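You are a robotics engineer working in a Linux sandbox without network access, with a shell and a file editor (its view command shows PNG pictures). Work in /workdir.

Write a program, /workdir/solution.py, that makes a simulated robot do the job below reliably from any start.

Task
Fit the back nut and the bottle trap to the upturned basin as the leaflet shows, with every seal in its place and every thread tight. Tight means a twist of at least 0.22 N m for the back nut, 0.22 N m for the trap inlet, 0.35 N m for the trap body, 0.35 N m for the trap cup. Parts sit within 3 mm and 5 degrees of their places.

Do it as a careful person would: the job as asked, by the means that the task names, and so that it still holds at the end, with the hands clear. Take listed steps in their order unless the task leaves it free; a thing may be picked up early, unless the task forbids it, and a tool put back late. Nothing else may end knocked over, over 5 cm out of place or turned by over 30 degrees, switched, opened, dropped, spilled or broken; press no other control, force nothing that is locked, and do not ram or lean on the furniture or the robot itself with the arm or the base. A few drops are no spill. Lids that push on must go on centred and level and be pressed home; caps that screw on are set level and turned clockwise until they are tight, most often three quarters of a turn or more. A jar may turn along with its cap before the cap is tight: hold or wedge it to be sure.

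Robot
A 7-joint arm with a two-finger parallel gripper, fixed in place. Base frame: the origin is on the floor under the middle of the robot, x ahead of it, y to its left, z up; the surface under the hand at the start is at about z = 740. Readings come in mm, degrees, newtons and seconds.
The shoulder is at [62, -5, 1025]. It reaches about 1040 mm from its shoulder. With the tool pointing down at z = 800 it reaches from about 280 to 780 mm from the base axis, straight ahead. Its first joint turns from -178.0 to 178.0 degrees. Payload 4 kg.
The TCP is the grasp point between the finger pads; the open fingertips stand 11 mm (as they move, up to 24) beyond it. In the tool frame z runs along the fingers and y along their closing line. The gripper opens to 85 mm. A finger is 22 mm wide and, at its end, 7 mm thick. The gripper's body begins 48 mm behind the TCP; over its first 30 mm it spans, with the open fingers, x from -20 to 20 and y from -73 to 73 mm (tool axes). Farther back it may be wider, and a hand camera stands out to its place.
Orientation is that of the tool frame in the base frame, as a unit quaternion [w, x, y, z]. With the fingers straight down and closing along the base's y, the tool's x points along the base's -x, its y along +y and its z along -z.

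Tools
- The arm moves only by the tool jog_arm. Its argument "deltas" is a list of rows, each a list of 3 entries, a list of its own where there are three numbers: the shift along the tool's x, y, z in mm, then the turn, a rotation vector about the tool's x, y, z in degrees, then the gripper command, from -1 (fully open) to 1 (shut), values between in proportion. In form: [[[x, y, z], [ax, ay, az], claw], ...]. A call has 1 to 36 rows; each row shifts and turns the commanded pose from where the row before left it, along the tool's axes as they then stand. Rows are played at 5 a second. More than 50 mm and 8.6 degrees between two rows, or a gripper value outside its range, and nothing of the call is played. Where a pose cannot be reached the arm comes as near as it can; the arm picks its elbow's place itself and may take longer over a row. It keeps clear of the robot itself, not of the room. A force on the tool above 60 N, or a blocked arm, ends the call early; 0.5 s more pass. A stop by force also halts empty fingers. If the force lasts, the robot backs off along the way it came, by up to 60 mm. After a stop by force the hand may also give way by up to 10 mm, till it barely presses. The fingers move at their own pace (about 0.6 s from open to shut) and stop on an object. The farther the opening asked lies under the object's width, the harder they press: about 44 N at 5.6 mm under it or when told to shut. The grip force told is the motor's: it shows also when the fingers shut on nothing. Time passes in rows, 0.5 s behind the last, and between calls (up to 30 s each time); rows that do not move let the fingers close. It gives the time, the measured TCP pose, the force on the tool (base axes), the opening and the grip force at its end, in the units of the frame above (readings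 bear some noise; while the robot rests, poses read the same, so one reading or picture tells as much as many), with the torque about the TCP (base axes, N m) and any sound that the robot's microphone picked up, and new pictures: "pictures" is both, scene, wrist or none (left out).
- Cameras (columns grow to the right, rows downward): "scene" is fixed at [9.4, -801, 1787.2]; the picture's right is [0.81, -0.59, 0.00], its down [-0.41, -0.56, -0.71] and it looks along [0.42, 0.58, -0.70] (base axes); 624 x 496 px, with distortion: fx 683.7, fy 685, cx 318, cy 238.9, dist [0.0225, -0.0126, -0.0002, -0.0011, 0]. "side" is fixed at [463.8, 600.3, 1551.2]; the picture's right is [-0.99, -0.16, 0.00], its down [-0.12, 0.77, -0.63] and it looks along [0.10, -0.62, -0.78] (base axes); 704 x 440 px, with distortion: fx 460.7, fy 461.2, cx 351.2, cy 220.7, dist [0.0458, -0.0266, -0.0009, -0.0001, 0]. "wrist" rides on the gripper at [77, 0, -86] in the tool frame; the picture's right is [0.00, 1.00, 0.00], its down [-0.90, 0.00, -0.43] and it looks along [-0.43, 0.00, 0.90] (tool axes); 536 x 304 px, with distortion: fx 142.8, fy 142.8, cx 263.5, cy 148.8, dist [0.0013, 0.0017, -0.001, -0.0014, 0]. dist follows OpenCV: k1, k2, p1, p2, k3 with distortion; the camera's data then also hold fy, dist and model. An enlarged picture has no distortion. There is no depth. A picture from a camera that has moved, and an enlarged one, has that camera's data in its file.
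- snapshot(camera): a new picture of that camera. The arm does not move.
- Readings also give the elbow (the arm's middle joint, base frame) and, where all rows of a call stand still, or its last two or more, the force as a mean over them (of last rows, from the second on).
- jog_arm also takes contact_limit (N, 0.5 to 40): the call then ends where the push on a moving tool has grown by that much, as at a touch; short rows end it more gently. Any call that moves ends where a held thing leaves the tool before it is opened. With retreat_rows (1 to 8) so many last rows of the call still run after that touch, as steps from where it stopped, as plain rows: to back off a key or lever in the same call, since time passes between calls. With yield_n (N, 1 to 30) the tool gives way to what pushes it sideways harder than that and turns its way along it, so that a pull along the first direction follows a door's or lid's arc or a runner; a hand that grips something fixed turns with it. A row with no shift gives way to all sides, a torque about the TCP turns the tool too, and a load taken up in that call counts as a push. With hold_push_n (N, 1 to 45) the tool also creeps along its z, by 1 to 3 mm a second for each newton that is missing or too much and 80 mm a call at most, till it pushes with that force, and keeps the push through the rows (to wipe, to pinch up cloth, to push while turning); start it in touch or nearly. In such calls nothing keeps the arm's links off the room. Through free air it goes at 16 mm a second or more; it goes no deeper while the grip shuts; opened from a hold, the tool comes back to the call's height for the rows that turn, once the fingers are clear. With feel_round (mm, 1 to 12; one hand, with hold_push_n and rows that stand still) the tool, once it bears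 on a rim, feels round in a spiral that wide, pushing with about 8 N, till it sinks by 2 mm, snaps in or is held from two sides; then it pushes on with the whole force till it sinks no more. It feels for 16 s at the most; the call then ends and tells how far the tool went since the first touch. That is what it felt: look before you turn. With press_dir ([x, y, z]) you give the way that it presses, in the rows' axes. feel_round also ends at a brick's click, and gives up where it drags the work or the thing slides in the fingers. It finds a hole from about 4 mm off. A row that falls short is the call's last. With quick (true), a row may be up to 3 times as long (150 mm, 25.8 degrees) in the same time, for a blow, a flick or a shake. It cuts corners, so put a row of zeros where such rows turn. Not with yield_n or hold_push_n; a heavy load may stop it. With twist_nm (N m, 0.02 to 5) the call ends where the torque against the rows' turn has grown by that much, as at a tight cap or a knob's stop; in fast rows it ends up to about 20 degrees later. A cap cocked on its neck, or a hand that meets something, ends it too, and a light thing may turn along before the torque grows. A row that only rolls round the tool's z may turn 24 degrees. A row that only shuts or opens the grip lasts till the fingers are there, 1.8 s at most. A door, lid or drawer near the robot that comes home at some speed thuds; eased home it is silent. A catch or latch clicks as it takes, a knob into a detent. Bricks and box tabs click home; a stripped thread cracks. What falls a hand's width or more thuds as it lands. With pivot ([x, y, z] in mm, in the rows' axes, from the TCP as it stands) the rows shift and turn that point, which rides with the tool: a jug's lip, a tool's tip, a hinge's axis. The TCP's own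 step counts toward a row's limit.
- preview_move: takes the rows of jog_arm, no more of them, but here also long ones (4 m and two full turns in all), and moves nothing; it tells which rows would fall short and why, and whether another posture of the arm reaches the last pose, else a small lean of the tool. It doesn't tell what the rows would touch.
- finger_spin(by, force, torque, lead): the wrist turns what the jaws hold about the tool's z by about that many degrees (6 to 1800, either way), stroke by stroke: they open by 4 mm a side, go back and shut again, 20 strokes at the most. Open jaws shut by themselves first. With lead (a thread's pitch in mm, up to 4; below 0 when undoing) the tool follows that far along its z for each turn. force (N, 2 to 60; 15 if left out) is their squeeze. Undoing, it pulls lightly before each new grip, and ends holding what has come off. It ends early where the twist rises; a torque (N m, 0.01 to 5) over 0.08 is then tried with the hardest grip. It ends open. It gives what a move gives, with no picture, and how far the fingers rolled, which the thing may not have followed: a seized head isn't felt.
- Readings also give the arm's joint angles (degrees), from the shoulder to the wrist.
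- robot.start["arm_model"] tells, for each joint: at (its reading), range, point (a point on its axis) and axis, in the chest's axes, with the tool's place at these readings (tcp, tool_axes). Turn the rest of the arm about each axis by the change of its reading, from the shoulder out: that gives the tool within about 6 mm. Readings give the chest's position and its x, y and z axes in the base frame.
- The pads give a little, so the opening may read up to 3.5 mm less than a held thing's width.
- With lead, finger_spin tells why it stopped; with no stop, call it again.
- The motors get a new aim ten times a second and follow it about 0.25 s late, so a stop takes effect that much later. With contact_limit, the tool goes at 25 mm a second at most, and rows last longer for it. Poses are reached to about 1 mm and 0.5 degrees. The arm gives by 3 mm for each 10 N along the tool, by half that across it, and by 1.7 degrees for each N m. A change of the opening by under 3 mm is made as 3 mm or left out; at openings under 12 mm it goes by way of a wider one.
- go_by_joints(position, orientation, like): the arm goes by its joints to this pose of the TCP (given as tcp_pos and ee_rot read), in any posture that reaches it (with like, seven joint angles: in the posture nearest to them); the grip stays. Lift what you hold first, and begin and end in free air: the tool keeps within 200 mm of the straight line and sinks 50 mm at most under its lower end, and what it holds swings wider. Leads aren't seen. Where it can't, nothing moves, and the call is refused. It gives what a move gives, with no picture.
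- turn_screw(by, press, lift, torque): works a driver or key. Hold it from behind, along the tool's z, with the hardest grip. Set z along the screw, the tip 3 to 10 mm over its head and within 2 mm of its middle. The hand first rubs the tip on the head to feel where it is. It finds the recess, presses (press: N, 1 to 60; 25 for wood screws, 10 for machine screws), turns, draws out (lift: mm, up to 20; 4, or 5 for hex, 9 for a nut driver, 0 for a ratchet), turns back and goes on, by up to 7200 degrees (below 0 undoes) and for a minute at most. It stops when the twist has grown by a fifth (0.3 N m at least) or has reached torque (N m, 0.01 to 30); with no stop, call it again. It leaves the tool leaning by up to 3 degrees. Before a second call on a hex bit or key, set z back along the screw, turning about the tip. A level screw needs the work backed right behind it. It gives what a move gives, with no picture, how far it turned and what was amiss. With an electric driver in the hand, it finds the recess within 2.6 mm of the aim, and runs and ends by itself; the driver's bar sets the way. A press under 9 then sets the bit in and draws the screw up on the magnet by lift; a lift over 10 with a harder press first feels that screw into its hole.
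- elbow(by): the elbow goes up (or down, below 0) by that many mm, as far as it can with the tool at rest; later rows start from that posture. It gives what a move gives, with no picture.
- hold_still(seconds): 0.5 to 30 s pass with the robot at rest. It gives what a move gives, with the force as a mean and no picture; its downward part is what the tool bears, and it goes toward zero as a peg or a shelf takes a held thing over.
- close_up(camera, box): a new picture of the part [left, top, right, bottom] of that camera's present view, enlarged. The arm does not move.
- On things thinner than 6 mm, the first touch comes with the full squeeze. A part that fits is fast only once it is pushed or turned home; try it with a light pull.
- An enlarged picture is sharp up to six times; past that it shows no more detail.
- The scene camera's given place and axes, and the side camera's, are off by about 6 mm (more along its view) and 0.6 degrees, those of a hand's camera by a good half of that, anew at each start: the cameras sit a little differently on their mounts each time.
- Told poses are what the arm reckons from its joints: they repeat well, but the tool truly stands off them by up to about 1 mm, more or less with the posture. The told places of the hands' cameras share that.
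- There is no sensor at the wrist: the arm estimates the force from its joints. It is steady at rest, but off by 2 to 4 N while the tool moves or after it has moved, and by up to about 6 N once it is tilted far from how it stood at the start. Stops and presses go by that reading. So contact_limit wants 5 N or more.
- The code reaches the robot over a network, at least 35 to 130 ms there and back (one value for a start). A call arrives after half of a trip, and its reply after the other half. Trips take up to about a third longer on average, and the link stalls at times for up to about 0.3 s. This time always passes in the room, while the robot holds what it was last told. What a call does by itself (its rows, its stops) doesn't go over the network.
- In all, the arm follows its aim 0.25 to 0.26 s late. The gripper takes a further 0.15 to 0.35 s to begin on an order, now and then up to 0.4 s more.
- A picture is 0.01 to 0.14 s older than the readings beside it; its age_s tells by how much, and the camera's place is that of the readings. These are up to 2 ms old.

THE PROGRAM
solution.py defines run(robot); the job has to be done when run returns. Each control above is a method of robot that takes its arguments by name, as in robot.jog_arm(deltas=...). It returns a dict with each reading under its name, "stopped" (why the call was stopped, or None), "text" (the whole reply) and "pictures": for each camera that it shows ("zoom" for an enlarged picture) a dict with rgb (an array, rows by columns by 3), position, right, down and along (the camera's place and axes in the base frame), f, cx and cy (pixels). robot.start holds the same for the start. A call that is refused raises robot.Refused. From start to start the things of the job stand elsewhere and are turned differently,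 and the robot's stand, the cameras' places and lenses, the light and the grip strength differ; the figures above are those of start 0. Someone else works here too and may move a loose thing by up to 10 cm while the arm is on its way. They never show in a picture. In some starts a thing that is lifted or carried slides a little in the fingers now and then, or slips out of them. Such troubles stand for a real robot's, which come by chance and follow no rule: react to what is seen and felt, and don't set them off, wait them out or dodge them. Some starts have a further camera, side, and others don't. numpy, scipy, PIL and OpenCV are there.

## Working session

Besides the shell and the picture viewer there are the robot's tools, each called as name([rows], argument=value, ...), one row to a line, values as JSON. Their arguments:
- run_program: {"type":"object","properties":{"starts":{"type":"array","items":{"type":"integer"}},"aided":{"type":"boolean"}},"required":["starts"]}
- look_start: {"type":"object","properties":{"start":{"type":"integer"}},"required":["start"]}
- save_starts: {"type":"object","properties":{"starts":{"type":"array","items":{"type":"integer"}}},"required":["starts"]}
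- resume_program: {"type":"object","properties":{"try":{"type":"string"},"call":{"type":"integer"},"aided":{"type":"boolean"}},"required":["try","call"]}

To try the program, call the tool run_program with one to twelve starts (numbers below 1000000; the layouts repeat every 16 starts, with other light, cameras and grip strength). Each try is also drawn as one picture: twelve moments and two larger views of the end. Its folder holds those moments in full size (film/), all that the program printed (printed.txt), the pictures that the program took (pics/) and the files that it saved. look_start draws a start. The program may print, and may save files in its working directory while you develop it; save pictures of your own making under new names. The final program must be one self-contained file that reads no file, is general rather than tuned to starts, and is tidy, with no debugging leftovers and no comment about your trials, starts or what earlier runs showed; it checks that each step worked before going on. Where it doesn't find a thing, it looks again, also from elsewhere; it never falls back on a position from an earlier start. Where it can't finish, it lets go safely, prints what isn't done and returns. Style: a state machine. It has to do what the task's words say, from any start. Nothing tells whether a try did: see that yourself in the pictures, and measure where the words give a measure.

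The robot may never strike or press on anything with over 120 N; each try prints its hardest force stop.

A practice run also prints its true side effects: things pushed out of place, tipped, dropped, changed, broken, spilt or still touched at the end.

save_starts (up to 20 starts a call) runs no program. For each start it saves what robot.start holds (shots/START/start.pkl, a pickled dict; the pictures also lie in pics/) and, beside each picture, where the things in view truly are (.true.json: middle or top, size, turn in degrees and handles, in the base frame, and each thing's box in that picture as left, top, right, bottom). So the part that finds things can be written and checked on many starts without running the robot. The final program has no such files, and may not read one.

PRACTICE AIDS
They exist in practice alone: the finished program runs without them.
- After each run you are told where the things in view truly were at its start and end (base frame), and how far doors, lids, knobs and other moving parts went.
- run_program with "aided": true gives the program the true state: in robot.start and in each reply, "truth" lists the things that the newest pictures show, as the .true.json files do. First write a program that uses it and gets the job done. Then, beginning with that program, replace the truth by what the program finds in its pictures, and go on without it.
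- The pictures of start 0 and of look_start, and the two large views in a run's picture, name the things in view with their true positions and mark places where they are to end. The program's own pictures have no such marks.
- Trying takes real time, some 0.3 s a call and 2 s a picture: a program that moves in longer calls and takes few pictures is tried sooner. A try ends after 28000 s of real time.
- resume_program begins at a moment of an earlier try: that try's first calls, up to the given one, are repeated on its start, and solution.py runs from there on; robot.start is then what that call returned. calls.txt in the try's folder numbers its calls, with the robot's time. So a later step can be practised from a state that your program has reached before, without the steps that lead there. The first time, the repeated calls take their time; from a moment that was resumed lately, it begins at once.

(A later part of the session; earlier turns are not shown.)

```bash
cd /workdir; cat src/e_*.py src/f_*.py
```

```text
# ---------------------------------------------------------------- the arm

SHOULDER = np.array([60.0, 0.0, 1025.0])
UPPER_ARM, FOREARM, HAND = 420.8, 314.4, 309.5
JOINT_LIMITS = np.array([175, 126, 175, 145, 175, 117, 175])
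STRETCH = 727.0
OPEN = 85.0


class Trouble(Exception):
    """A step did not go as it was meant to."""


def tip(width):
    """How far the fingertips stand beyond the TCP at an opening."""
    return 11 + 57.15 * (np.sqrt(1 - ((width / 2 - 5.4) / 57.15) ** 2) - 0.76)


def hand_balls(width):
    """The hand at an opening as balls (x, y, z, radius) in the tool frame, all but the fingers with a margin."""
    finger = [(x, 3.5, 0, 0) for x in (-11, 0, 11)]
    finger += [(x, 3.5, -z, 3.5) for x in (-7.5, 0, 7.5) for z in np.arange(3.5, 39, 7)]
    finger += [(x, y, z, radius) for side, y, z, radius in ((6, 8, -42, 10), (9, 20, -54, 14)) for x in (-side, side)]
    fingers = [np.multiply(np.add(finger, (0, width / 2, tip(width), 0)), (1, side, 1, 1)) for side in (-1, 1)]
    body = [(0, y, -70, 26) for y in range(-54, 55, 18)] + [(0, 0, -z, 53) for z in range(115, 330, 30)]
    housings = [(-42, 0, -95, 31), (50, 0, -95, 35), (76, 0, -95, 35)] + [(54, y, -146, 36) for y in (-26, 0, 26)]
    return np.vstack([*fingers, body, housings])


def finger_blocks(width):
    return tuple(Block((-11, y, tip(width) - 45), (11, y + 7, tip(width))) for y in (width / 2, -width / 2 - 7))


def hand(yaw, lean=(0, 0, 0)):
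    """The tool pointing down with its camera towards yaw, then leant by a level rotation vector."""
    return turn(lean) @ turn(yaw * Z) @ np.diag([1, -1, -1])


def yaw_and_lean(R):
    lean = swing(-Z, R[:, 2])
    return heading(turn(-lean) @ R[:, 0]), lean


def posture(pose):
    """Joint angles with the elbow up, and the places of the elbow and the wrist."""
    def about(a, b, axis):
        return np.degrees(np.arctan2(np.linalg.det([a, b, axis]), a @ b))

    wrist = pose.p - HAND * pose.axis
    span = min(np.linalg.norm(wrist - SHOULDER), UPPER_ARM + FOREARM - 0.1)
    bearing = heading(wrist - SHOULDER)
    pitch = angle_between(Z, wrist - SHOULDER) - np.degrees(
        np.arccos(np.clip((UPPER_ARM ** 2 + span ** 2 - FOREARM ** 2) / (2 * UPPER_ARM * span), -1, 1)))
    elbow = SHOULDER + UPPER_ARM * (np.cos(np.radians(pitch)) * Z + np.sin(np.radians(pitch)) * towards(bearing))
    forearm = unit(wrist - elbow)
    hinge = unit(np.cross(forearm, pose.axis))
    return np.array([bearing, pitch, 0, angle_between(elbow - SHOULDER, forearm), about(towards(bearing + 90), hinge, -forearm),
                     angle_between(forearm, pose.axis), about(-hinge, pose.R[:, 1], -pose.axis)]), elbow, wrist


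def stretch(pose):
    return np.linalg.norm(pose.p - HAND * pose.axis - SHOULDER)


def strain(pose, margin=12):
    """How awkward a pose is for the arm; infinite within margin degrees of a joint's end or of a straight wrist."""
    if stretch(pose) > STRETCH + (6 if margin < 6 else 0):
        return np.inf
    joints = posture(pose)[0]
    if (np.abs(joints) > JOINT_LIMITS - margin).any() or joints[5] < 10 + margin or abs(joints[4]) > 125 - margin:
        return np.inf
    return (((180 - pose.tilt) / 35) ** 2 + (joints[4] / 90) ** 4 + (joints[6] / 130) ** 4
            + (max(stretch(pose) - 690, 0) / 50) ** 2)


def within_reach(pose):
    """The pose, drawn level towards the shoulder if it is too far out."""
    offset = pose.p - HAND * pose.axis - SHOULDER
    excess = np.linalg.norm(level(offset)) - np.sqrt((STRETCH - 2) ** 2 - offset[2] ** 2)
    return pose.moved(-max(excess, 0) * unit(level(offset)))


def between(start, end, step=40.0):
    """Poses on the way from start to end; the wrist rolls the way round that its joint allows."""
    (yaw, lean), (last_yaw, last_lean) = yaw_and_lean(start.R), yaw_and_lean(end.R)
    roll = wrap(last_yaw - yaw)
    if abs(roll) > 8:
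        roll += 360 * round((posture(end)[0][6] - posture(start)[0][6] - roll) / 360)
    count = 1 + int(max(np.linalg.norm(end.p - start.p) / step, np.hypot(roll, np.linalg.norm(last_lean - lean)) / 7.5))
    return [Pose(start.p + share * (end.p - start.p), hand(yaw + share * roll, lean + share * (last_lean - lean)))
            for share in np.arange(1, count + 1) / count]


class Arm:
    """Moves the tool, works the gripper and takes pictures with the hand camera."""

    def __init__(self, robot):
        self.robot = robot
        self.opening = OPEN
        self.correction = Pose()
        self.lost = False
        self.read(robot.start)
        self.lens = Picture(robot.start['pictures']['wrist'])
        self.mount = self.pose.inv @ self.lens.pose

    def read(self, reply):
        self.pose = Pose(reply['tcp_pos'], Rotation.from_quat(np.roll(reply['ee_rot'], -1)).as_matrix())
        self.width = reply['grip_width']
        self.lost = self.lost or 'left the tool' in (reply['stopped'] or '')
        return reply

    def holding(self, width):
        return not self.lost and abs(self.width - width) < 4.5

    def row(self, step):
        return [step.p.tolist(), Rotation.from_matrix(step.R).as_rotvec(degrees=True).tolist(), float(1 - 2 * self.opening / OPEN)]

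    def play(self, poses, **options):
        """Goes through closely spaced poses. Returns False if a touch ended the move early."""
        rows = [self.row(a.inv @ b) for a, b in zip([self.pose, *poses], poses)]
        for first in range(0, len(rows), 36):
            stopped = self.read(self.robot.jog_arm(deltas=rows[first:first + 36], **options))['stopped']
            if stopped and 'as much as was asked' in stopped:
                return False
            if stopped:
                raise Trouble(stopped)
        return True

    def move(self, *poses, step=40.0, **options):
        legs = zip([self.pose, *poses], poses)
        return self.play([pose for start, end in legs for pose in between(start, end, step)], **options)

    def settle(self, pose):
        """Takes out what is left of the way to a pose that the tool is close to."""
        for _ in range(3):
            if np.linalg.norm(pose.p - self.pose.p) < 0.45 and Rotation.from_matrix(pose.R @ self.pose.R.T).magnitude() < 0.005:
                break
            self.move(pose)

    def feel(self, pose, force=7):
        """Goes slowly towards a pose until it touches. Returns how far it fell short."""
        self.move(pose, step=3, contact_limit=force)
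        return np.linalg.norm(pose.p - self.pose.p)

    def grip(self, opening):
        if min(opening, OPEN) != self.opening:
            self.opening, self.lost = min(opening, OPEN), False
            self.read(self.robot.jog_arm(deltas=[self.row(Pose())]))

    def feel_round(self):
        """Presses down lightly and feels in a spiral for the hole."""
        down = (-self.pose.R[2]).tolist()
        self.read(self.robot.jog_arm(deltas=[self.row(Pose())] * 5, hold_push_n=8, feel_round=5, press_dir=down))

    def unwind(self, pose):
        """Goes by the joints to a pose in free air, with the elbow up."""
        self.read(self.robot.go_by_joints(position=pose.p.tolist(), like=posture(pose)[0].tolist(),
                                          orientation=np.roll(Rotation.from_matrix(pose.R).as_quat(), 1).tolist()))

    def spin(self, torque):
        """Screws on what is between the jaws. Returns the degrees turned and whether the torque was reached."""
        reply = self.read(self.robot.finger_spin(by=1440, force=20, torque=torque, lead=2.3))
        self.opening = min(self.width, OPEN)
        return abs(reply.get('fingers rolled', 0)), 'rose to the torque' in reply['text']

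    def picture(self, point, radius):
        """An enlarged picture of a ball."""
        balls = (self.pose @ self.mount).inv @ point + radius * np.vstack([np.eye(3), -np.eye(3)])
        uv = self.lens.project(self.lens.pose @ balls)
        size = np.array(self.lens.rgb.shape[1::-1])
        low, high = np.clip(uv.min(0), 0, size - 20), np.clip(uv.max(0), 20, size)
        return self.close_up([*low, *high])

    def wide_picture(self):
        """The middle of the half of the view in which the fingers do not show."""
        height, width = self.lens.rgb.shape[:2]
        return self.close_up([width / 4, 0, 3 * width / 4, height / 2 + 1])

    def close_up(self, box):
        shot = self.robot.close_up(camera='wrist', box=[int(edge) for edge in box])['pictures']['zoom']
        return Picture(shot, self.correction)


# ---------------------------------------------------------------- planning

CRUISE = 85.0
BEARINGS = range(0, 360, 15)


@dataclass(frozen=True)
class Grasp:
    """The tool's pose in a part's frame, and the openings with the part between the fingers and let go."""
    tool: Pose
    width: float
    opening: float
    cost: float = 0
    pinch: bool = False


def tool_at(anchor, closing, approach, width, depth=0.0, offset=0.0):
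    """The tool with anchor midway between its pads, depth behind the fingertips and offset along its x."""
    R = np.c_[np.cross(closing, approach), closing, approach]
    return Pose(anchor - R @ (offset, 0, tip(width) - depth), R)


def end_grasps(part, pitches, upturned=False):
    """Grasps over the top of a part, or over its foot, with the pads' lower corner at the grip level."""
    width = 23 if part.soft else part.grip_width
    over = Pose(part.height * Z, turn(180 * X)) if upturned else Pose()
    for bearing, pitch, room in itertools.product(BEARINGS, pitches, (16, 8)):
        offset = np.clip(-0.6 * pitch, -6, 6)
        anchor = ((0 if upturned else part.grip_level) + (11 - abs(offset)) * np.sin(np.radians(abs(pitch)))) * Z
        tool = tool_at(anchor, towards(bearing), turn(pitch * towards(bearing)) @ -Z, width, offset=offset)
        yield Grasp(over @ tool, width, part.grip_width + room, (pitch / 40) ** 2 + 0.4 * (room < 16))


def side_grasps(part):
    """Grasps of a tall part from any side, round its middle or by its ends; the body is best held across its outlet."""
    if part is BODY:
        middle, span = OUTLET_LEVEL * Z, OUTLET_REACH + part.radius
        holds = [(bearing, middle + (OUTLET_REACH - span / 2) * X, span, 0) for bearing in (0, 180)]
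        holds += [(bearing, middle, 2 * part.radius, 1) for bearing in (90, 270)]
    else:
        holds = [(bearing, (12 * Z if part is INLET else part.middle), part.grip_width, 0) for bearing in BEARINGS]
    depths = {INLET: (9,), BODY: (16, 10)}.get(part, (16,))
    for (bearing, anchor, width, cost), pitch, depth in itertools.product(holds, range(-175, 180, 10), depths):
        tool = tool_at(anchor, towards(bearing), turn(pitch * towards(bearing)) @ -Z, width, depth)
        yield Grasp(tool, width, min(width + 14, OPEN), cost + (16 - depth) / 6)
    for bearing, side in itertools.product(BEARINGS, (-1, 1)):
        if part is not BODY or 30 < bearing < 330:
            yield Grasp(tool_at(part.middle, side * Z, -towards(bearing), part.height), part.height, part.height + 14, 2)


def wall_grasps(part, pose):
    """Pinches of a ring's wall, best where it stands highest."""
    inside = np.sqrt(part.bore ** 2 - 11 ** 2)
    radius, width = (part.radius + inside) / 2 - 0.1, part.radius - inside - 0.5
    for bearing, side, roll, pitch in itertools.product(BEARINGS, (-1, 1), range(-24, 25, 8), (-10, 0, 10)):
        outward = towards(bearing)
        anchor = radius * outward + part.pinch_level * Z
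        tool = tool_at(anchor, side * outward, -Z, 16).turned(pitch * outward, anchor).turned(roll * np.cross(Z, outward), anchor)
        yield Grasp(tool, width, width + 10, (roll / 30) ** 2 + (pitch / 8) ** 2 - 20 * (pose.R @ outward)[2], pinch=True)


def shifting_grasps(part, pose):
    """All the grasps that may serve to move a part from one place on the table to another."""
    if part.limp:
        return list(wall_grasps(part, pose))
    if part.flat:
        return [grasp for upturned in (False, True) for grasp in end_grasps(part, (-55, -44, -30, -15, 0, 15, 30, 44, 55), upturned)]
    return list(end_grasps(part, range(-40, 41, 8)) if pose.tilt < 50 else side_grasps(part))


def carried(balls, poses):
    """The balls at each of the poses."""
    return np.vstack([np.c_[pose @ balls[:, :3], balls[:, 3]] for pose in poses])


def lowest(balls, pose):
    return ((pose @ balls[:, :3])[:, 2] - balls[:, 3]).min()


def approach(part, pose, grasp):
    """The tool's poses from which it goes in to take a part, and at which it takes it."""
    tool = pose @ grasp.tool
    top = (grasp.tool.inv @ part.skin)[:, 2].min()
    return tool.moved((top - tip(grasp.opening) - 22) * tool.axis), tool


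def laden_balls(part, grasp):
    points = grasp.tool.inv @ skin(part.solids, 9)
    return np.vstack([hand_balls(grasp.width), np.c_[points, np.zeros(len(points))]])


def cheapest(options, extra):
    """Of (cost, choice) pairs, the one whose cost plus extra(choice) is least; the choice is None if all are infinite."""
    least, best = np.inf, None
    for cost, choice in sorted(options, key=lambda option: option[0]):
        if cost >= least:
            break
        total = cost + extra(choice)
        if total < least:
            least, best = total, choice
    return least, best


class Planner:
    """Chooses poses and ways for the tool that the arm can reach and that keep clear of what is in the room."""

    def __init__(self, room, arm):
        self.room, self.arm = room, arm
        self.failed = []

    def crowding(self, balls, poses, without=()):
        """A cost for nearness to things at any of the poses; infinite where the hand or the forearm would hit one."""
        _, elbow, wrist = posture(poses[0])
        forearm = np.c_[np.linspace(wrist, elbow, 7), np.full(7, 65)]
        gaps = self.room.gaps(np.vstack([carried(balls, poses), forearm]), without)
        return np.inf if gaps.min() < -1.5 else np.sum(np.clip(1 - gaps[1:] / 12, 0, 2) ** 2)

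    def effort(self, pose):
        """The strain at a pose plus a little for the way there."""
        roll = wrap(yaw_and_lean(pose.R)[0] - yaw_and_lean(self.arm.pose.R)[0])
        return strain(pose) + abs(roll) / 400 + np.linalg.norm(pose.p - self.arm.pose.p) / 800

    def doubt(self, pose):
        """A cost for each grasp like this one that has not worked."""
        return 2.0 * sum(np.linalg.norm(pose.p - other.p) < 25 and angle_between(pose.axis, other.axis) < 25
                         and abs(pose.R[:, 1] @ other.R[:, 1]) > 0.85 for other in self.failed)

    def passable(self, start, end, balls, margin):
        poses = between(start, end, 20)
        rolls = [posture(pose)[0][[4, 6]] for pose in [start, *poses]]
        return (all(strain(pose, 2) < np.inf for pose in poses[1::2]) and np.abs(np.diff(rolls, axis=0)).max() < 60
                and self.room.gaps(carried(balls, poses)).min() > margin)

    def route(self, goal, balls):
        """The lowest way to a goal that goes up, across well over the table, and down."""
        ends = []
        for pose in (self.arm.pose, goal):
            margin = min(self.room.gaps(carried(balls, [pose])).min() - 2, 8)
            least = max(self.room.table + CRUISE - lowest(balls, pose), 0)
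            raised = [(lift, within_reach(pose.moved((least + lift) * Z))) for lift in (0, 20, 50, 100, 150, 210)]
            ends.append([(lift, top) for lift, top in raised if self.passable(pose, top, balls, margin)])
        ways = [(a + b, [up, down, goal]) for (a, up), (b, down) in itertools.product(*ends)]
        return cheapest(ways, lambda way: 0 if self.passable(way[0], way[1], balls, 10) else np.inf)[1]

    def views(self, point, count, distance=225, slant=30, without=()):
        """Tool poses from which the camera has a free sight of a point, from clearly different sides."""
        outward = np.cross(unit(level(point)), Z)
        turns = [hand(yaw, lean * outward) for yaw in range(0, 360, 30) for lean in (0, 15, 30)]
        options = []
        for steep, bearing in itertools.product((-15, 0, 10), range(0, 360, 30)):
            back = turn(bearing * Z) @ turn((slant + steep) * Y) @ Z
            rays = (point + 20 * spokes(20, 20))[:, None] + back * np.arange(35, distance, 10.0)[:, None]
            hidden = np.mean(np.any([gap(*body, rays) < 0 for body in self.room.bodies(without)], axis=(0, 2)))
            for R in turns:
                x, y, z = -back @ R
                if -0.38 * z < x < 0.18 * z and abs(y) < 1.1 * z:
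                    pose = Pose(point + distance * back - R @ self.arm.mount.p, R)
                    options.append((self.effort(pose) + 6 * hidden + abs(steep) / 15, (pose, back)))
        balls, chosen = hand_balls(OPEN), []

        def extra(option):
            pose, back = option
            gaps = self.room.gaps(carried(balls, [pose]))
            apart = min([angle_between(back, other) for _, other in chosen], default=90)
            return np.inf if gaps[0] < 70 or gaps.min() < 15 or apart < 20 else max(42 - apart, 0) / 8

        for _ in range(count):
            chosen += filter(None, [cheapest(options, extra)[1]])
        return [pose for pose, _ in chosen]

    def pick_up(self, part, pose, grasps, sequel):
        """The cost of the best of some grasps, and that grasp; sequel(grasp) is the cost of what has to follow."""
        def extra(grasp):
            hover, tool = approach(part, pose, grasp)
            if max(strain(hover), strain(tool.moved(25 * Z))) == np.inf:
                return np.inf
            way = [tool, Pose((tool.p + hover.p) / 2, tool.R), hover]
            cost = self.crowding(hand_balls(grasp.opening), way, [part]) + self.crowding(hand_balls(grasp.width), [tool], [part])
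            return cost if cost == np.inf else cost + sequel(grasp)

        tools = [(grasp, pose @ grasp.tool) for grasp in grasps if (pose.R @ grasp.tool.axis)[2] < -0.42]
        return cheapest([(grasp.cost + self.effort(tool) + self.doubt(tool), grasp) for grasp, tool in tools], extra)

    def put_on(self, part, grasp):
        """The tool's poses with a part just over the stack, and with it as far down as it is brought."""
        goal, top = self.room.goal(part), self.room.stack_top()
        end = Pose(level(goal.p) + (top - part.pinch_level if grasp.pinch else goal.p[2] + part.run_in) * Z, goal.R)
        options = []
        for yaw in (BODY_TURNS,) if part is BODY else BEARINGS:
            tool = end.turned(yaw * Z, end.p) @ grasp.tool
            hover = tool.moved((top + 13 - end.p[2]) * Z)
            options.append((self.effort(tool) + strain(hover), (hover, tool)))
        balls = hand_balls(grasp.opening)
        return cheapest(options, lambda poses: 0 if self.room.gaps(carried(balls, poses[1:])).min() > -6 else np.inf)[1]

    def free_spots(self, part, near):
        """A few places on the table with room round them and well within reach, the nearest first."""
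        places = grid(self.room.basin.p, 480, 40).reshape(-1, 3)
        radius = np.linalg.norm(level(places), axis=1)
        places = places[(places[:, 0] > 410) & (radius > 480) & (radius < 690) & (np.abs(places[:, 1]) < 460)]
        spots = []
        for place in sorted(places, key=lambda place: np.linalg.norm(place - near)):
            if (all(np.linalg.norm(place - spot) > 75 for spot in spots)
                    and self.room.gaps(np.array([[*(place + 20 * Z), 60]]), [part])[1:].min(initial=99) > 15):
                spots.append(place)
        return spots[:5]

    def put_down(self, part, grasp, spots, attitudes, sequel=lambda pose: 0):
        """The cost of setting a part on the table in the best of some attitudes, and its pose when it is let go."""
        balls, options = hand_balls(grasp.opening), []
        for (rank, spot), R in itertools.product(enumerate(spots), attitudes):
            pose = self.room.resting(part, R, spot)
            fall = max(self.room.table - 1 - lowest(balls, pose @ grasp.tool), 0)
            if (pose @ grasp.tool).tilt > 103 and fall < (35 if part.flat else 3):
                for turned in (pose.moved(fall * Z).turned(yaw * Z, spot) for yaw in BEARINGS):
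                    options.append((strain(turned @ grasp.tool) + 0.25 * rank + fall / 15 + part.flat * pose.tilt / 30, turned))

        def extra(pose):
            tool = pose @ grasp.tool
            away = tool.moved(-50 * tool.axis)
            cost = self.crowding(balls, [tool, away], [part]) if strain(away) < np.inf else np.inf
            return cost if cost == np.inf else cost + sequel(pose)

        return cheapest(options, extra)

    def grasp_to_fit(self, part):
        """A grasp with which a part can go straight onto the stack, or None."""
        pose = self.room.loose[part]
        if part.limp and not self.room.on_peg(part):
            grasps = wall_grasps(part, pose)
        else:
            grasps = end_grasps(part, (0,) if part is BODY else range(-24, 25, 8))
        return self.pick_up(part, pose, grasps, lambda grasp: 0 if self.put_on(part, grasp) else np.inf)[1]

    def grasp_to_shift(self, part):
        """A grasp with which a part can be set down upright, or else so that the next grasp can, and where it goes."""
        pose = self.room.loose[part]
        spots = self.free_spots(part, pose.p)
        raisings, onward = {}, {}

        def tipped(grasp, tilts):
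            closing = grasp.tool.R[:, 1]
            turns = [turn(tilt * closing) for tilt in tilts if abs(closing[2]) < 0.1]
            return [R for R in turns if part is not BODY or R[2, 0] > -0.4]

        def raising(grasp):
            attitudes = [np.eye(3)] + (tipped(grasp, (-65, -55, -40, 40, 55, 65)) if part.flat else [])
            return self.put_down(part, grasp, spots, attitudes)

        def raising_cost(grasp):
            key = (grasp.opening, *np.round([*grasp.tool.R[2], grasp.tool.p[2]], 2))
            return raisings[key] if key in raisings else raisings.setdefault(key, raising(grasp)[0])

        def onward_cost(place):
            key = tuple(np.round([*place.p / 100, *place.R.flat], 1))
            if key not in onward:
                onward[key] = self.pick_up(part, place, shifting_grasps(part, place), raising_cost)[0]
            return onward[key]

        def staging(grasp):
            attitudes = [pose.R] if part.flat or pose.tilt < 135 else tipped(grasp, (-90, 90))
            return self.put_down(part, grasp, spots[:3], attitudes, onward_cost)

        for step, cost in ((raising, raising_cost), (staging, lambda grasp: 0 if staging(grasp)[1] else np.inf)):
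            best = self.pick_up(part, pose, shifting_grasps(part, pose), cost)[1]
            if best:
                return best, step(best)[1]
        raise Trouble('there is no way to take it')

    def scoop(self, part):
        """Tool poses that hook a finger under a thin ring's edge and push the ring up onto its peg."""
        centre, rim = self.room.loose[part].p, part.radius - 2.3
        track = ((6, 30), (6, -3.5), (-1, -3.5), (-3.5, 1), (-7, 4.5), (-12, 5), (0, 30))
        options = []
        for bearing, side, lean in itertools.product(BEARINGS, (-1, 1), (28, 35, 42)):
            outward = towards(bearing)
            approach = turn(lean * np.cross(Z, outward)) @ -Z
            upward = np.cross(np.cross(Z, outward), approach)
            poses = [tool_at(centre + (rim + r) * outward + z * Z + 15 * upward, side * upward, approach, 30) for r, z in track]
            options.append((self.effort(poses[1]) + strain(poses[0]) + strain(poses[-2]) + abs(lean - 35) / 7, poses))
        balls = hand_balls(30)
        return cheapest(options, lambda poses: self.crowding(balls, [poses[1], poses[0], poses[-2]], [part]))[1]
```

```bash
cd /workdir; cat src/c_*.py src/d_*.py
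```

```text
# ---------------------------------------------------------------- vision

PLANAR = (1, 1, 0, 0, 0, 1)
UPRIGHT = (1, 1, 1, 0, 0, 1)
FREE = (1, 1, 1, 1, 1, 1)


class Picture:
    """An undistorted picture with its camera's pose."""

    def __init__(self, shot, correction=Pose()):
        self.shot, self.correction, self.rgb = shot, correction, shot['rgb']
        self.pose = Pose(shot['position'], np.c_[shot['right'], shot['down'], shot['along']]) @ correction
        self.f, self.centre = shot['f'], np.array([shot['cx'], shot['cy']])

    def widened(self, factor):
        """The picture stretched sideways, so that a ring that is squashed between the fingers looks round."""
        rgb = cv2.resize(self.rgb, None, fx=factor, fy=1)
        return Picture({**self.shot, 'rgb': rgb, 'cx': (self.centre[0] + 0.5) * factor - 0.5}, self.correction)

    def project(self, points):
        q = self.pose.inv @ points
        return (self.f * q[..., :2] / np.maximum(q[..., 2:], 1) + self.centre).astype(np.float32)

    def shows(self, points):
        uv = self.project(points)
        return ((uv > 2) & (uv < np.subtract(self.rgb.shape[1::-1], 3))).all(-1)

    def pixel_size(self, point):
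        return (self.pose.inv @ point)[2] / self.f

    def sample(self, image, points):
        """Values of an image of this picture's size at a two-dimensional array of points."""
        return cv2.remap(image, self.project(points), None, cv2.INTER_LINEAR)

    @cached_property
    def edge_field(self):
        """Edge strength from 0 to 1 times the doubled normal direction; soft shadows are left out."""
        image = cv2.GaussianBlur(np.sqrt(self.rgb.astype(np.float32) + 10), (0, 0), 1.1)
        image = image @ np.float32([[0.33, 0.5, 0], [0.34, -0.5, 0.4], [0.33, 0, -0.4]])
        slopes = [cv2.Sobel(image, -1, *order) * 50 + 128 for order in ((1, 0), (0, 1))]
        gx, gy = [s - cv2.medianBlur(np.clip(s + 0.5, 0, 255).astype(np.uint8), 13) for s in slopes]
        doubled = cv2.GaussianBlur(np.dstack([(gx ** 2 - gy ** 2).sum(2), (2 * gx * gy).sum(2)]), (0, 0), 0.6)
        strength = np.sqrt(np.linalg.norm(doubled, axis=2)) + 1e-3
        scale = cv2.dilate(strength, np.ones((7, 7))) + 3.5 * max(np.percentile(strength, 30), 2)
        return doubled / (strength * scale)[..., None]

    @cached_property
    def busy(self):
        """From 0 where the picture is plain to 1 at clear edges."""
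        return cv2.dilate(np.clip(np.linalg.norm(self.edge_field, axis=2) * 4 - 1.8, 0, 1), np.ones((3, 3)))

    def doubled_normals(self, points, tangents):
        tx, ty = unit(self.project(points + tangents) - self.project(points)).T
        return np.c_[ty ** 2 - tx ** 2, -2 * tx * ty]

    def match(self, points, tangents, reach):
        """For each outline point: the direction across the edge, the offset of the best edge, its strength."""
        across = unit(np.cross(tangents, points - self.pose.p))
        offsets = np.linspace(-1, 1, 25) * max(reach, self.pixel_size(points.mean(0)))
        field = self.sample(self.edge_field, points[:, None] + across[:, None] * offsets[:, None])
        response = np.einsum('nkc,nc->nk', field, self.doubled_normals(points, tangents))
        response = np.maximum(cv2.blur(response, (1, 5)), 0)
        best = (response * (1 - 0.3 * np.abs(offsets) / offsets[-1])).argmax(1)
        return across, offsets[best], response[np.arange(len(best)), best]

    def scan(self, points, tangents, shifts, spread):
        """Summed edge support of an outline for each of many shifts, and how many of its points are in view."""
        key = 'spread%d' % spread
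        if key not in self.__dict__:
            angles = np.arange(12) * np.pi / 6
            maps = np.maximum(self.edge_field @ np.float32([np.cos(angles), np.sin(angles)]), 0) ** 2
            maps = np.dstack([cv2.dilate(m, np.ones((2 * spread + 1,) * 2)) for m in np.moveaxis(maps, 2, 0)])
            self.__dict__[key] = np.pad(maps, ((1, 1), (1, 1), (0, 0)), constant_values=np.nan)
        maps = self.__dict__[key]
        normals = self.doubled_normals(points, tangents)
        bins = np.rint(np.arctan2(normals[:, 1], normals[:, 0]) * 6 / np.pi).astype(int) % 12
        q = np.float32(self.pose.inv @ points) + np.float32(shifts @ self.pose.R)[:, None]
        u, v = [np.clip(self.f * q[..., k] / np.maximum(q[..., 2], 1) + self.centre[k] + 1.5, 0, maps.shape[1 - k] - 1).astype(int)
                for k in (0, 1)]
        values = maps[v, u, bins]
        return np.nansum(values, 1), np.isfinite(values).sum(1)


def visible_edges(solids, pose, picture, step, screens):
    points, tangents = outline(solids, pose, picture.pose.p, step, screens)
    seen = picture.shows(points)
    return points[seen], tangents[seen]


def robust_solve(rows, offsets, weights, stiffness, scale):
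    """Least squares that plays down the offsets that do not agree with the rest."""
    step = np.zeros(rows.shape[1])
    for attempt in range(4):
        w = weights / (1 + ((offsets - rows @ step) / (scale * (1 if attempt else 3))) ** 2)
        step = np.linalg.solve(rows.T * w @ rows + np.diag(stiffness), rows.T * w @ offsets)
    return step


def support(solids, pose, pictures, step=2.0, screens=()):
    """The share of the outline that lies on edges."""
    strengths = [np.zeros(1)]
    for picture in pictures:
        points, tangents = visible_edges(solids, pose, picture, step, screens)
        if len(points):
            strengths.append(picture.match(points, tangents, 0.45)[2])
    return np.mean(np.concatenate(strengths) ** 2)


def even_support(solids, pose, pictures, screens):
    """Like support, but low unless edges show in every picture and direction; also the outline's length."""
    shares, length = [], 0
    for picture in pictures:
        points, tangents = visible_edges(solids, pose, picture, 2, screens)
        if len(points) < 5:
            shares += [0] * 4
            continue
        strengths, normals = picture.match(points, tangents, 0.45)[2], picture.doubled_normals(points, tangents)
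        bins = np.rint(np.arctan2(normals[:, 1], normals[:, 0]) * 2 / np.pi) % 4
        shares += [np.mean(strengths[bins == k] ** 2) for k in range(4) if np.sum(bins == k) > 3]
        length += 2 * len(points) / len(pictures)
    return np.exp(np.mean(np.log(np.add(shares or 0, 0.02)))) - 0.02, length


def refine(solids, pose, pictures, freedom, reaches=(3, 2, 1.2, 0.8), step=2.0, screens=(), frame=np.eye(3)):
    """Draws the outline onto the edges; freedom names the shifts and turns allowed, in the axes of frame."""
    stiffness = np.where(freedom, [0.1, 0.1, 0.1, 0.01, 0.01, 0.01], 1e9)
    for reach in reaches:
        views = [(picture, *visible_edges(solids, pose, picture, step, screens)) for picture in pictures]
        views = [(points, *picture.match(points, tangents, reach)) for picture, points, tangents in views if len(points)]
        if not views:
            break
        points, across, offsets, strengths = map(np.concatenate, zip(*views))
        pivot = points.mean(0)
        rows = np.c_[across @ frame, np.radians(np.cross(points - pivot, across)) @ frame]
        change = robust_solve(rows, offsets, strengths ** 2, stiffness, reach / 3)
        pose = pose.turned(frame @ change[3:], pivot).moved(frame @ change[:3])
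    return pose


def search(solids, poses, pictures, shifts, pitch, step=4.0, screens=(), keep=3):
    """The best few of the given poses, each moved by the one of the shifts at which it finds most edges."""
    shifts = np.reshape(shifts, (-1, 3))
    found = []
    for pose in poses:
        total, count, expected = np.zeros(len(shifts)), np.zeros(len(shifts)), 1
        for picture in pictures:
            points, tangents = outline(solids, pose, picture.pose.p, step, screens)
            if len(points):
                spread = round(0.55 * pitch * picture.f / np.linalg.norm(points.mean(0) - picture.pose.p))
                summed, seen = picture.scan(points, tangents, shifts, int(np.clip(spread, 1, 6)))
                total, count, expected = total + summed, count + seen, max(expected, len(points))
        scores = total / np.maximum(count, 0.8 * expected)
        found.append((scores.max(), pose.moved(shifts[scores.argmax()])))
    return [pose for _, pose in sorted(found, key=lambda item: -item[0])[:keep]]


def best_fit(solids, poses, pictures, freedom, reaches, step):
    """Refines each pose and returns the best with its support."""
    fits = [refine(solids, pose, pictures, freedom, reaches, step) for pose in poses]
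    return max(((pose, support(solids, pose, pictures, step)) for pose in fits), key=lambda fit: fit[1])


def calibrate(pictures, sightings, height):
    """From sightings of one point of known height: its place and the error of the camera's mount."""
    def misfit(x):
        place, correction = np.r_[x[:2], height], Pose(x[2:5], turn(x[5:]))
        errors = []
        for picture, sighting in zip(pictures, sightings):
            local = picture.pose.inv @ sighting
            error = correction @ local - picture.pose.inv @ place
            errors.append(error - 0.7 * (error @ unit(local)) * unit(local))
        return np.concatenate([*errors, 0.04 * x[2:5], 0.3 * x[5:]])

    x = least_squares(misfit, np.r_[np.mean(sightings, axis=0)[:2], np.zeros(6)], loss='soft_l1', f_scale=0.4).x
    return np.r_[x[:2], height], Pose(x[2:5], turn(x[5:])), np.sqrt(np.mean(misfit(x) ** 2))


# ---------------------------------------------------------------- what is known of the room

def disc(radius, hole=-1):
    """An averaging kernel in the form of a disc or a ring; sizes in cells."""
    distance = np.linalg.norm(grid(np.zeros(3), np.ceil(radius), 1), axis=-1)
    kernel = np.float32((distance <= radius) & (distance > hole))
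    return kernel / kernel.sum()


def attitudes(part, thorough):
    """The ways a part may be turned: how it rests on a flat top or, if thorough, how it may lean on something."""
    if part is BODY:
        rolls = range(0, 360, 30) if thorough else (90, 270)
        upright = [turn(yaw * Z) @ turn(tilt * X) for tilt in (0, 180) for yaw in range(0, 360, 20)]
        return upright + [turn(yaw * Z) @ turn(90 * Y) @ turn(roll * Z) for yaw in range(0, 360, 10) for roll in rolls]
    tilts = range(12, 180, 12) if thorough else (0, 180) if part.flat else (0, 90, 180)
    return [turn(yaw * Z) @ turn(tilt * Y) for tilt in tilts if tilt <= 96 or not part.two_way
            for yaw in np.linspace(0, 360, 1 + int(31 * np.sin(np.radians(tilt))), endpoint=False)]


@dataclass
class Fit:
    """A part's model laid over pictures: the share of its outline that lies on edges, and the outline's length."""
    part: Part
    pose: Pose
    share: float
    length: float
    colour: float

    @property
    def weight(self):
        return (self.share - 0.05) * self.length


class Room:
    """Where the fixed things and the parts were last seen."""
    CELL = 4

    def __init__(self):
        self.table = 740.0
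        self.basin = self.leaflet = self.board = None
        self.white = np.full(3, 175.0)
        self.loose = {}
        self.fitted = {}

    def bodies(self, without=()):
        """Everything known, as pairs of solids and pose."""
        fixed = [(BASIN, self.basin), (LEAFLET, self.leaflet), (BOARD, self.board)]
        parts = [(part.solids, pose) for part, pose in {**self.loose, **self.fitted}.items() if part not in without]
        return [(solids, pose) for solids, pose in fixed + parts if pose is not None]

    def stack(self, without=()):
        return [(BASIN[:2], self.basin)] + [(p.solids, pose) for p, pose in self.fitted.items() if p not in without]

    def gaps(self, balls, without=()):
        """Distances from balls (x, y, z, radius) to the table and then to each solid near them."""
        points, radii = balls[:, :3], balls[:, 3]
        gaps = [(points[:, 2] - radii).min() - self.table]
        for solids, pose in self.bodies(without):
            for solid in solids:
                centre, radius = solid.ball
                near = np.linalg.norm(points - pose @ centre, axis=1) < radius + radii + 25
                if near.any():
                    gaps.append((solid.gap(pose.inv @ points[near]) - radii[near]).min())
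        return np.array(gaps)

    def stack_top(self):
        return self.table + max([STUB_TOP] + [part.seat + part.height for part in self.fitted])

    def ground(self, points):
        """The height of the table or of the basin's dome under points."""
        dome = BASIN[0].corners[:1:-1]
        radius = np.linalg.norm(level(points - self.basin.p), axis=-1)
        return self.table + np.interp(radius, dome.real, dome.imag, right=0)

    def goal(self, part):
        """Where a part belongs; the body's outlet points to the right, midway between two clamps."""
        return self.basin @ Pose(part.seat * Z, turn(-90 * Z))

    def cells(self, height):
        cells = grid((650, 0, height), 760, self.CELL)
        return cells + self.ground(cells)[..., None] * Z

    def likeness(self, paint, picture):
        return np.float32(paint.likeness(picture.rgb / self.white))

    def top_view(self, paint, pictures, height):
        return np.max([picture.sample(self.likeness(paint, picture), self.cells(height)) for picture in pictures], axis=0)

    def colour_at(self, pictures, points):
        return np.median(np.vstack([p.sample(p.rgb, points[None])[0][p.shows(points)] for p in pictures]), axis=0)

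    def find_basin(self, pictures):
        start = Pose((650, 0, self.table))
        poses = search(BASIN_MARKS, [start], pictures, grid(np.zeros(3), 400, 4), 4, 6)
        pose, share = best_fit(BASIN_MARKS, poses, pictures, PLANAR, (6, 4, 3), 3)
        if share < 0.2:
            return
        turned = [pose.turned(angle * Z, pose.p) for angle in range(-44, 45, 2)]
        pose = max(turned, key=lambda candidate: support(CLAMPS, candidate, pictures, 4))
        self.basin = refine((*CLAMPS, STUB), pose, pictures, PLANAR, (4, 3, 2))
        self.white = self.colour_at(pictures, self.basin @ (70 * spokes(70, 5) + 65 * Z))

    def find_leaflet(self, pictures):
        behind = self.basin.p + 290 * X
        poses = [Pose(behind, turn(angle * Z)) for angle in np.arange(-24, 25, 1.5)]
        poses = search((SHEET,), poses, pictures, grid(np.zeros(3), 200, 5), 5, 14, keep=6)
        pose, share = best_fit((SHEET,), poses, pictures, PLANAR, (8, 5, 3), 6)
        if share > 0.3:
            self.leaflet = pose

    def find_board(self, pictures):
        wood = cv2.morphologyEx(np.uint8(self.top_view(WOOD, pictures, 12) > 0.5), cv2.MORPH_CLOSE, np.ones((5, 5)))
        wood = cv2.filter2D(np.float32(wood), -1, disc(80 / self.CELL))
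        wood *= np.linalg.norm(self.cells(0) - self.basin.p, axis=-1) < 700
        if wood.max() < 0.4:
            return
        centre = self.cells(0)[np.unravel_index(wood.argmax(), wood.shape)]
        poses = [Pose(centre, turn(angle * Z)) for angle in range(0, 180, 3)]
        poses = search(BOARD[:1], poses, pictures, grid(np.zeros(3), 80, 5), 5, 14)
        poses += [pose.turned(180 * Z, pose.p) for pose in poses]
        pose, share = best_fit(BOARD, poses, pictures, PLANAR, (6, 4, 3), 4)
        if share > 0.22:
            self.board = pose

    def unexplained(self, picture, part):
        """Which pixels do not belong to another known thing; what the part may lie on is left in."""
        mask = np.ones(picture.rgb.shape[:2], np.float32)
        beds = (*BOARD, BASIN[0]) if part.flat and part is not WHITE else BOARD
        for solids, pose in self.bodies([part]):
            for solid in (solid for solid in solids if not any(solid is bed for bed in beds)):
                points = pose @ solid.skin(25)
                uv = picture.project(points[(picture.pose.inv @ points)[:, 2] > 40])
                if len(uv) > 2:
                    cv2.fillConvexPoly(mask, cv2.convexHull(np.int32(uv)), 0)
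        return cv2.erode(mask, np.ones((7, 7)))

    def likely_places(self, part, pictures):
        """Places, best first, where something of the part's colour and size stands alone and unaccounted for."""
        cells = self.cells(15 if part.flat else 28)
        cue = np.zeros(cells.shape[:2], np.float32)
        if part.flat:
            kernel = disc(part.radius / self.CELL + 0.5, part.bore / self.CELL - 0.5)
            around = disc(part.bore / self.CELL - 1)
        else:
            kernel, around = disc(28 / self.CELL), disc(80 / self.CELL, 55 / self.CELL)
        for picture in pictures:
            image = self.likeness(part.paint if part.flat else CHROME, picture) * picture.busy * self.unexplained(picture, part)
            view = picture.sample(cv2.blur(image, (2, 2)), cells)
            cue = np.maximum(cue, cv2.filter2D(view, -1, kernel) - 0.8 * cv2.filter2D(view, -1, around))
        reach = np.linalg.norm(level(cells), axis=-1)
        cue *= (reach > 280) & (reach < 1050) & (cells[..., 0] > 170)
        peaks = np.argwhere((cue == cv2.dilate(cue, np.ones((19, 19)))) & (cue > 0.06))
        places = [cells[peak] for peak in sorted(map(tuple, peaks), key=lambda peak: -cue[peak])]
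        if self.board and part in PEDESTALS:
            peg = self.board @ PEDESTALS[part] + PEDESTAL_TOP * Z
            places.sort(key=lambda place: np.linalg.norm(level(place - peg)) > 25)
        return places

    def resting(self, part, R, place):
        """The pose of a part turned by R with its middle over a place and its lowest point on the ground."""
        pose = Pose(-R @ part.middle, R)
        return pose.moved(level(place) + (self.ground(place) - (pose @ part.skin)[:, 2].min()) * Z)

    def fit(self, part, poses, pictures, shifts):
        """The best fit of a part near any of the poses."""
        screens = self.stack([part])
        poses = search(part.solids, poses, pictures, shifts, 2.4, screens=screens, keep=4)
        poses = [refine(part.solids, pose, pictures, FREE, (2.5, 1.5, 1), 3, screens) for pose in poses]
        fits = [self.judge(part, pose, pictures) for pose in poses]
        return max(fits, key=lambda fit: fit.weight)

    def judge(self, part, pose, pictures):
        share, length = even_support(part.solids, pose, pictures, self.stack([part]))
        shaded = replace(part.paint, darkest=0.6 * part.paint.darkest)
        colour = np.mean([picture.sample(self.likeness(shaded, picture), pose @ part.wall[None]) for picture in pictures])
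        clash = min(gap(solids, place, pose @ part.skin).min() for solids, place in self.stack([part]))
        sunk = self.table - (pose @ part.skin)[:, 2].min()
        return Fit(part, pose, share if colour > 0.25 and clash > -4 and sunk < 4 else 0, length, colour)

    def come_to_rest(self, fit, pictures):
        """Takes the errors in height and tilt out of a fit that is close to a way in which the part can rest."""
        part, pose = fit.part, fit.pose
        middle = pose @ part.middle
        if part.two_way and pose.tilt > 90:
            pose = pose.turned(180 * pose.R[:, 0], middle)
        axis = min([Z, -Z] + ([] if part.flat else [unit(level(pose.axis))]), key=lambda v: angle_between(v, pose.axis))
        rest = pose.turned(swing(pose.axis, axis), middle)
        heights = self.table + np.array([0, BOARD_TOP, PEDESTAL_TOP] if part.flat else [0]) - (rest @ part.skin)[:, 2].min()
        rest = rest.moved(min(heights, key=abs) * Z)
        if angle_between(axis, pose.axis) < 8 and min(np.abs(heights)) < 3.5:
            lying = abs(axis[2]) < 0.5
            freedom, frame = ((1, 1, 0, 1, 0, 1), turn(heading(axis) * Z)) if lying else (PLANAR, np.eye(3))
            starts = [rest.turned(yaw * Z, middle) for yaw in (range(-18, 19, 3) if part is BODY and not lying else (0,))]
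            rests = [refine(part.solids, start, pictures, freedom, (2, 1.2, 0.8), 2, self.stack([part]), frame) for start in starts]
            rest = max(rests, key=lambda pose: support(part.solids, pose, pictures))
            if self.judge(part, rest, pictures).share > 0.8 * fit.share:
                return rest
        return refine(part.solids, pose, pictures, FREE, (1, 0.8), 2, self.stack([part]))

    def recognise(self, parts, pictures, place):
        """Finds out which of the parts lies at a place and how, and notes it. Returns that part or None."""
        uneven = self.gaps(np.array([[*place, 0]]), LEAFLET_ORDER)[1:].min(initial=99) < 35
        shifts = grid(np.zeros(3), 29, 2.4) + np.arange(0, 25 if uneven else 1, 4)[:, None, None, None] * Z
        fits = []
        for thorough in (False, True):
            for part in parts:
                poses = [self.resting(part, R, place) for R in attitudes(part, thorough)]
                fits.append(self.fit(part, poses, pictures, shifts))
            best = max(fits, key=lambda fit: fit.weight)
            if best.share > best.part.clarity * (0.6 if thorough else 0.8):
                self.loose[best.part] = self.come_to_rest(best, pictures)
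                return best.part
        return None

    def on_peg(self, part):
        pose = self.loose[part]
        return pose.tilt < 4 and abs(pose.p[2] - self.table - PEDESTAL_TOP) < 1.8 and self.ground(pose.p) == self.table

    def confirm(self, part, picture, tool, width):
        """Whether a last picture from close by shows the part where it was seen; corrects its place a little."""
        screens, before = [(finger_blocks(width), tool), *self.stack()], self.loose[part]
        pose = search(part.solids, [before], [picture], grid(np.zeros(3), 9, 1.5), 1.5, 3, screens)[0]
        pose = refine(part.solids, pose, [picture], (1, 1, 0, 0, 0, 0), (1.5, 1, 0.8), 2, screens)
        if support(part.solids, pose, [picture], 2, screens) < 0.5 * part.clarity or np.linalg.norm(pose.p - before.p) > 4:
            return False
        self.loose[part] = pose if part.flat else before.moved((pose.p - before.p) / 2)
        return True

    def in_hand(self, part, expected, picture, tool, width):
        """The pose of a held part, which may have slid or pivoted between the pads; None if it is not seen."""
        if part.soft:
            picture, width = picture.widened(2 * part.radius / width), 2 * part.radius
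        screens = [(finger_blocks(width), tool)]
        shifts = grid(np.zeros(3), 12, 1.5)[..., (0, 2, 1)] @ tool.R.T
        pivoted = [expected.turned(angle * tool.R[:, 1], tool @ (12 * Z)) for angle in range(-30, 31, 5)]
        slid = search(part.solids, [expected], [picture], shifts, 1.5, 3, screens)[0]
        guesses = [(expected, (1, 1, 0, 0, 0, 0)), (slid, (1, 1, 1, 0, 0, 0))]
        guesses += [(pose, (1, 1, 1, 0, 1, 0)) for pose in search(part.solids, pivoted, [picture], shifts, 1.5, 3, screens)]
        poses = [refine(part.solids, pose, [picture], FREE if width < part.radius else freedom, (2, 1.2, 0.8), 2, screens, tool.R)
                 for pose, freedom in guesses]
        shares = np.array([support(part.solids, pose, [picture], 2, screens) for pose in poses])
        if shares.max() < 0.35 * part.clarity:
            return None
        pose = poses[np.argmax(shares * (1.45, 1.25, 1, 1, 1))]
        return pose.moved((expected.p - pose.p) @ tool.R[:, 1] * tool.R[:, 1]) if part.soft else pose

    def on_stack(self, part, pictures):
        """The pose of a part that is in its place or hangs on the stack over it; None if it is not there."""
        goal = self.goal(part)
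        middle = goal @ part.middle
        upright = [goal.turned(yaw * Z, middle) for yaw in (range(0, 360, 5) if part is BODY else (0,))]
        seated = self.fit(part, upright, pictures, np.arange(0, part.run_in + 2, 1.5)[:, None] * Z)
        askew = [goal.turned(tilt * towards(yaw), middle) for tilt in (10, 20, 30, 42) for yaw in range(0, 360, 20)]
        askew += upright[::3] + ([] if part.two_way else [goal.turned(180 * X, middle)])
        lifts = np.arange(0, self.stack_top() + 14 - goal.p[2], 2.4)
        hung = self.fit(part, askew, pictures, grid(np.zeros(3), 17, 2.4) + lifts[:, None, None, None] * Z)
        best = hung if hung.weight > 1.1 * seated.weight else seated
        return best.pose if best.share > 0.6 * part.clarity else None
```

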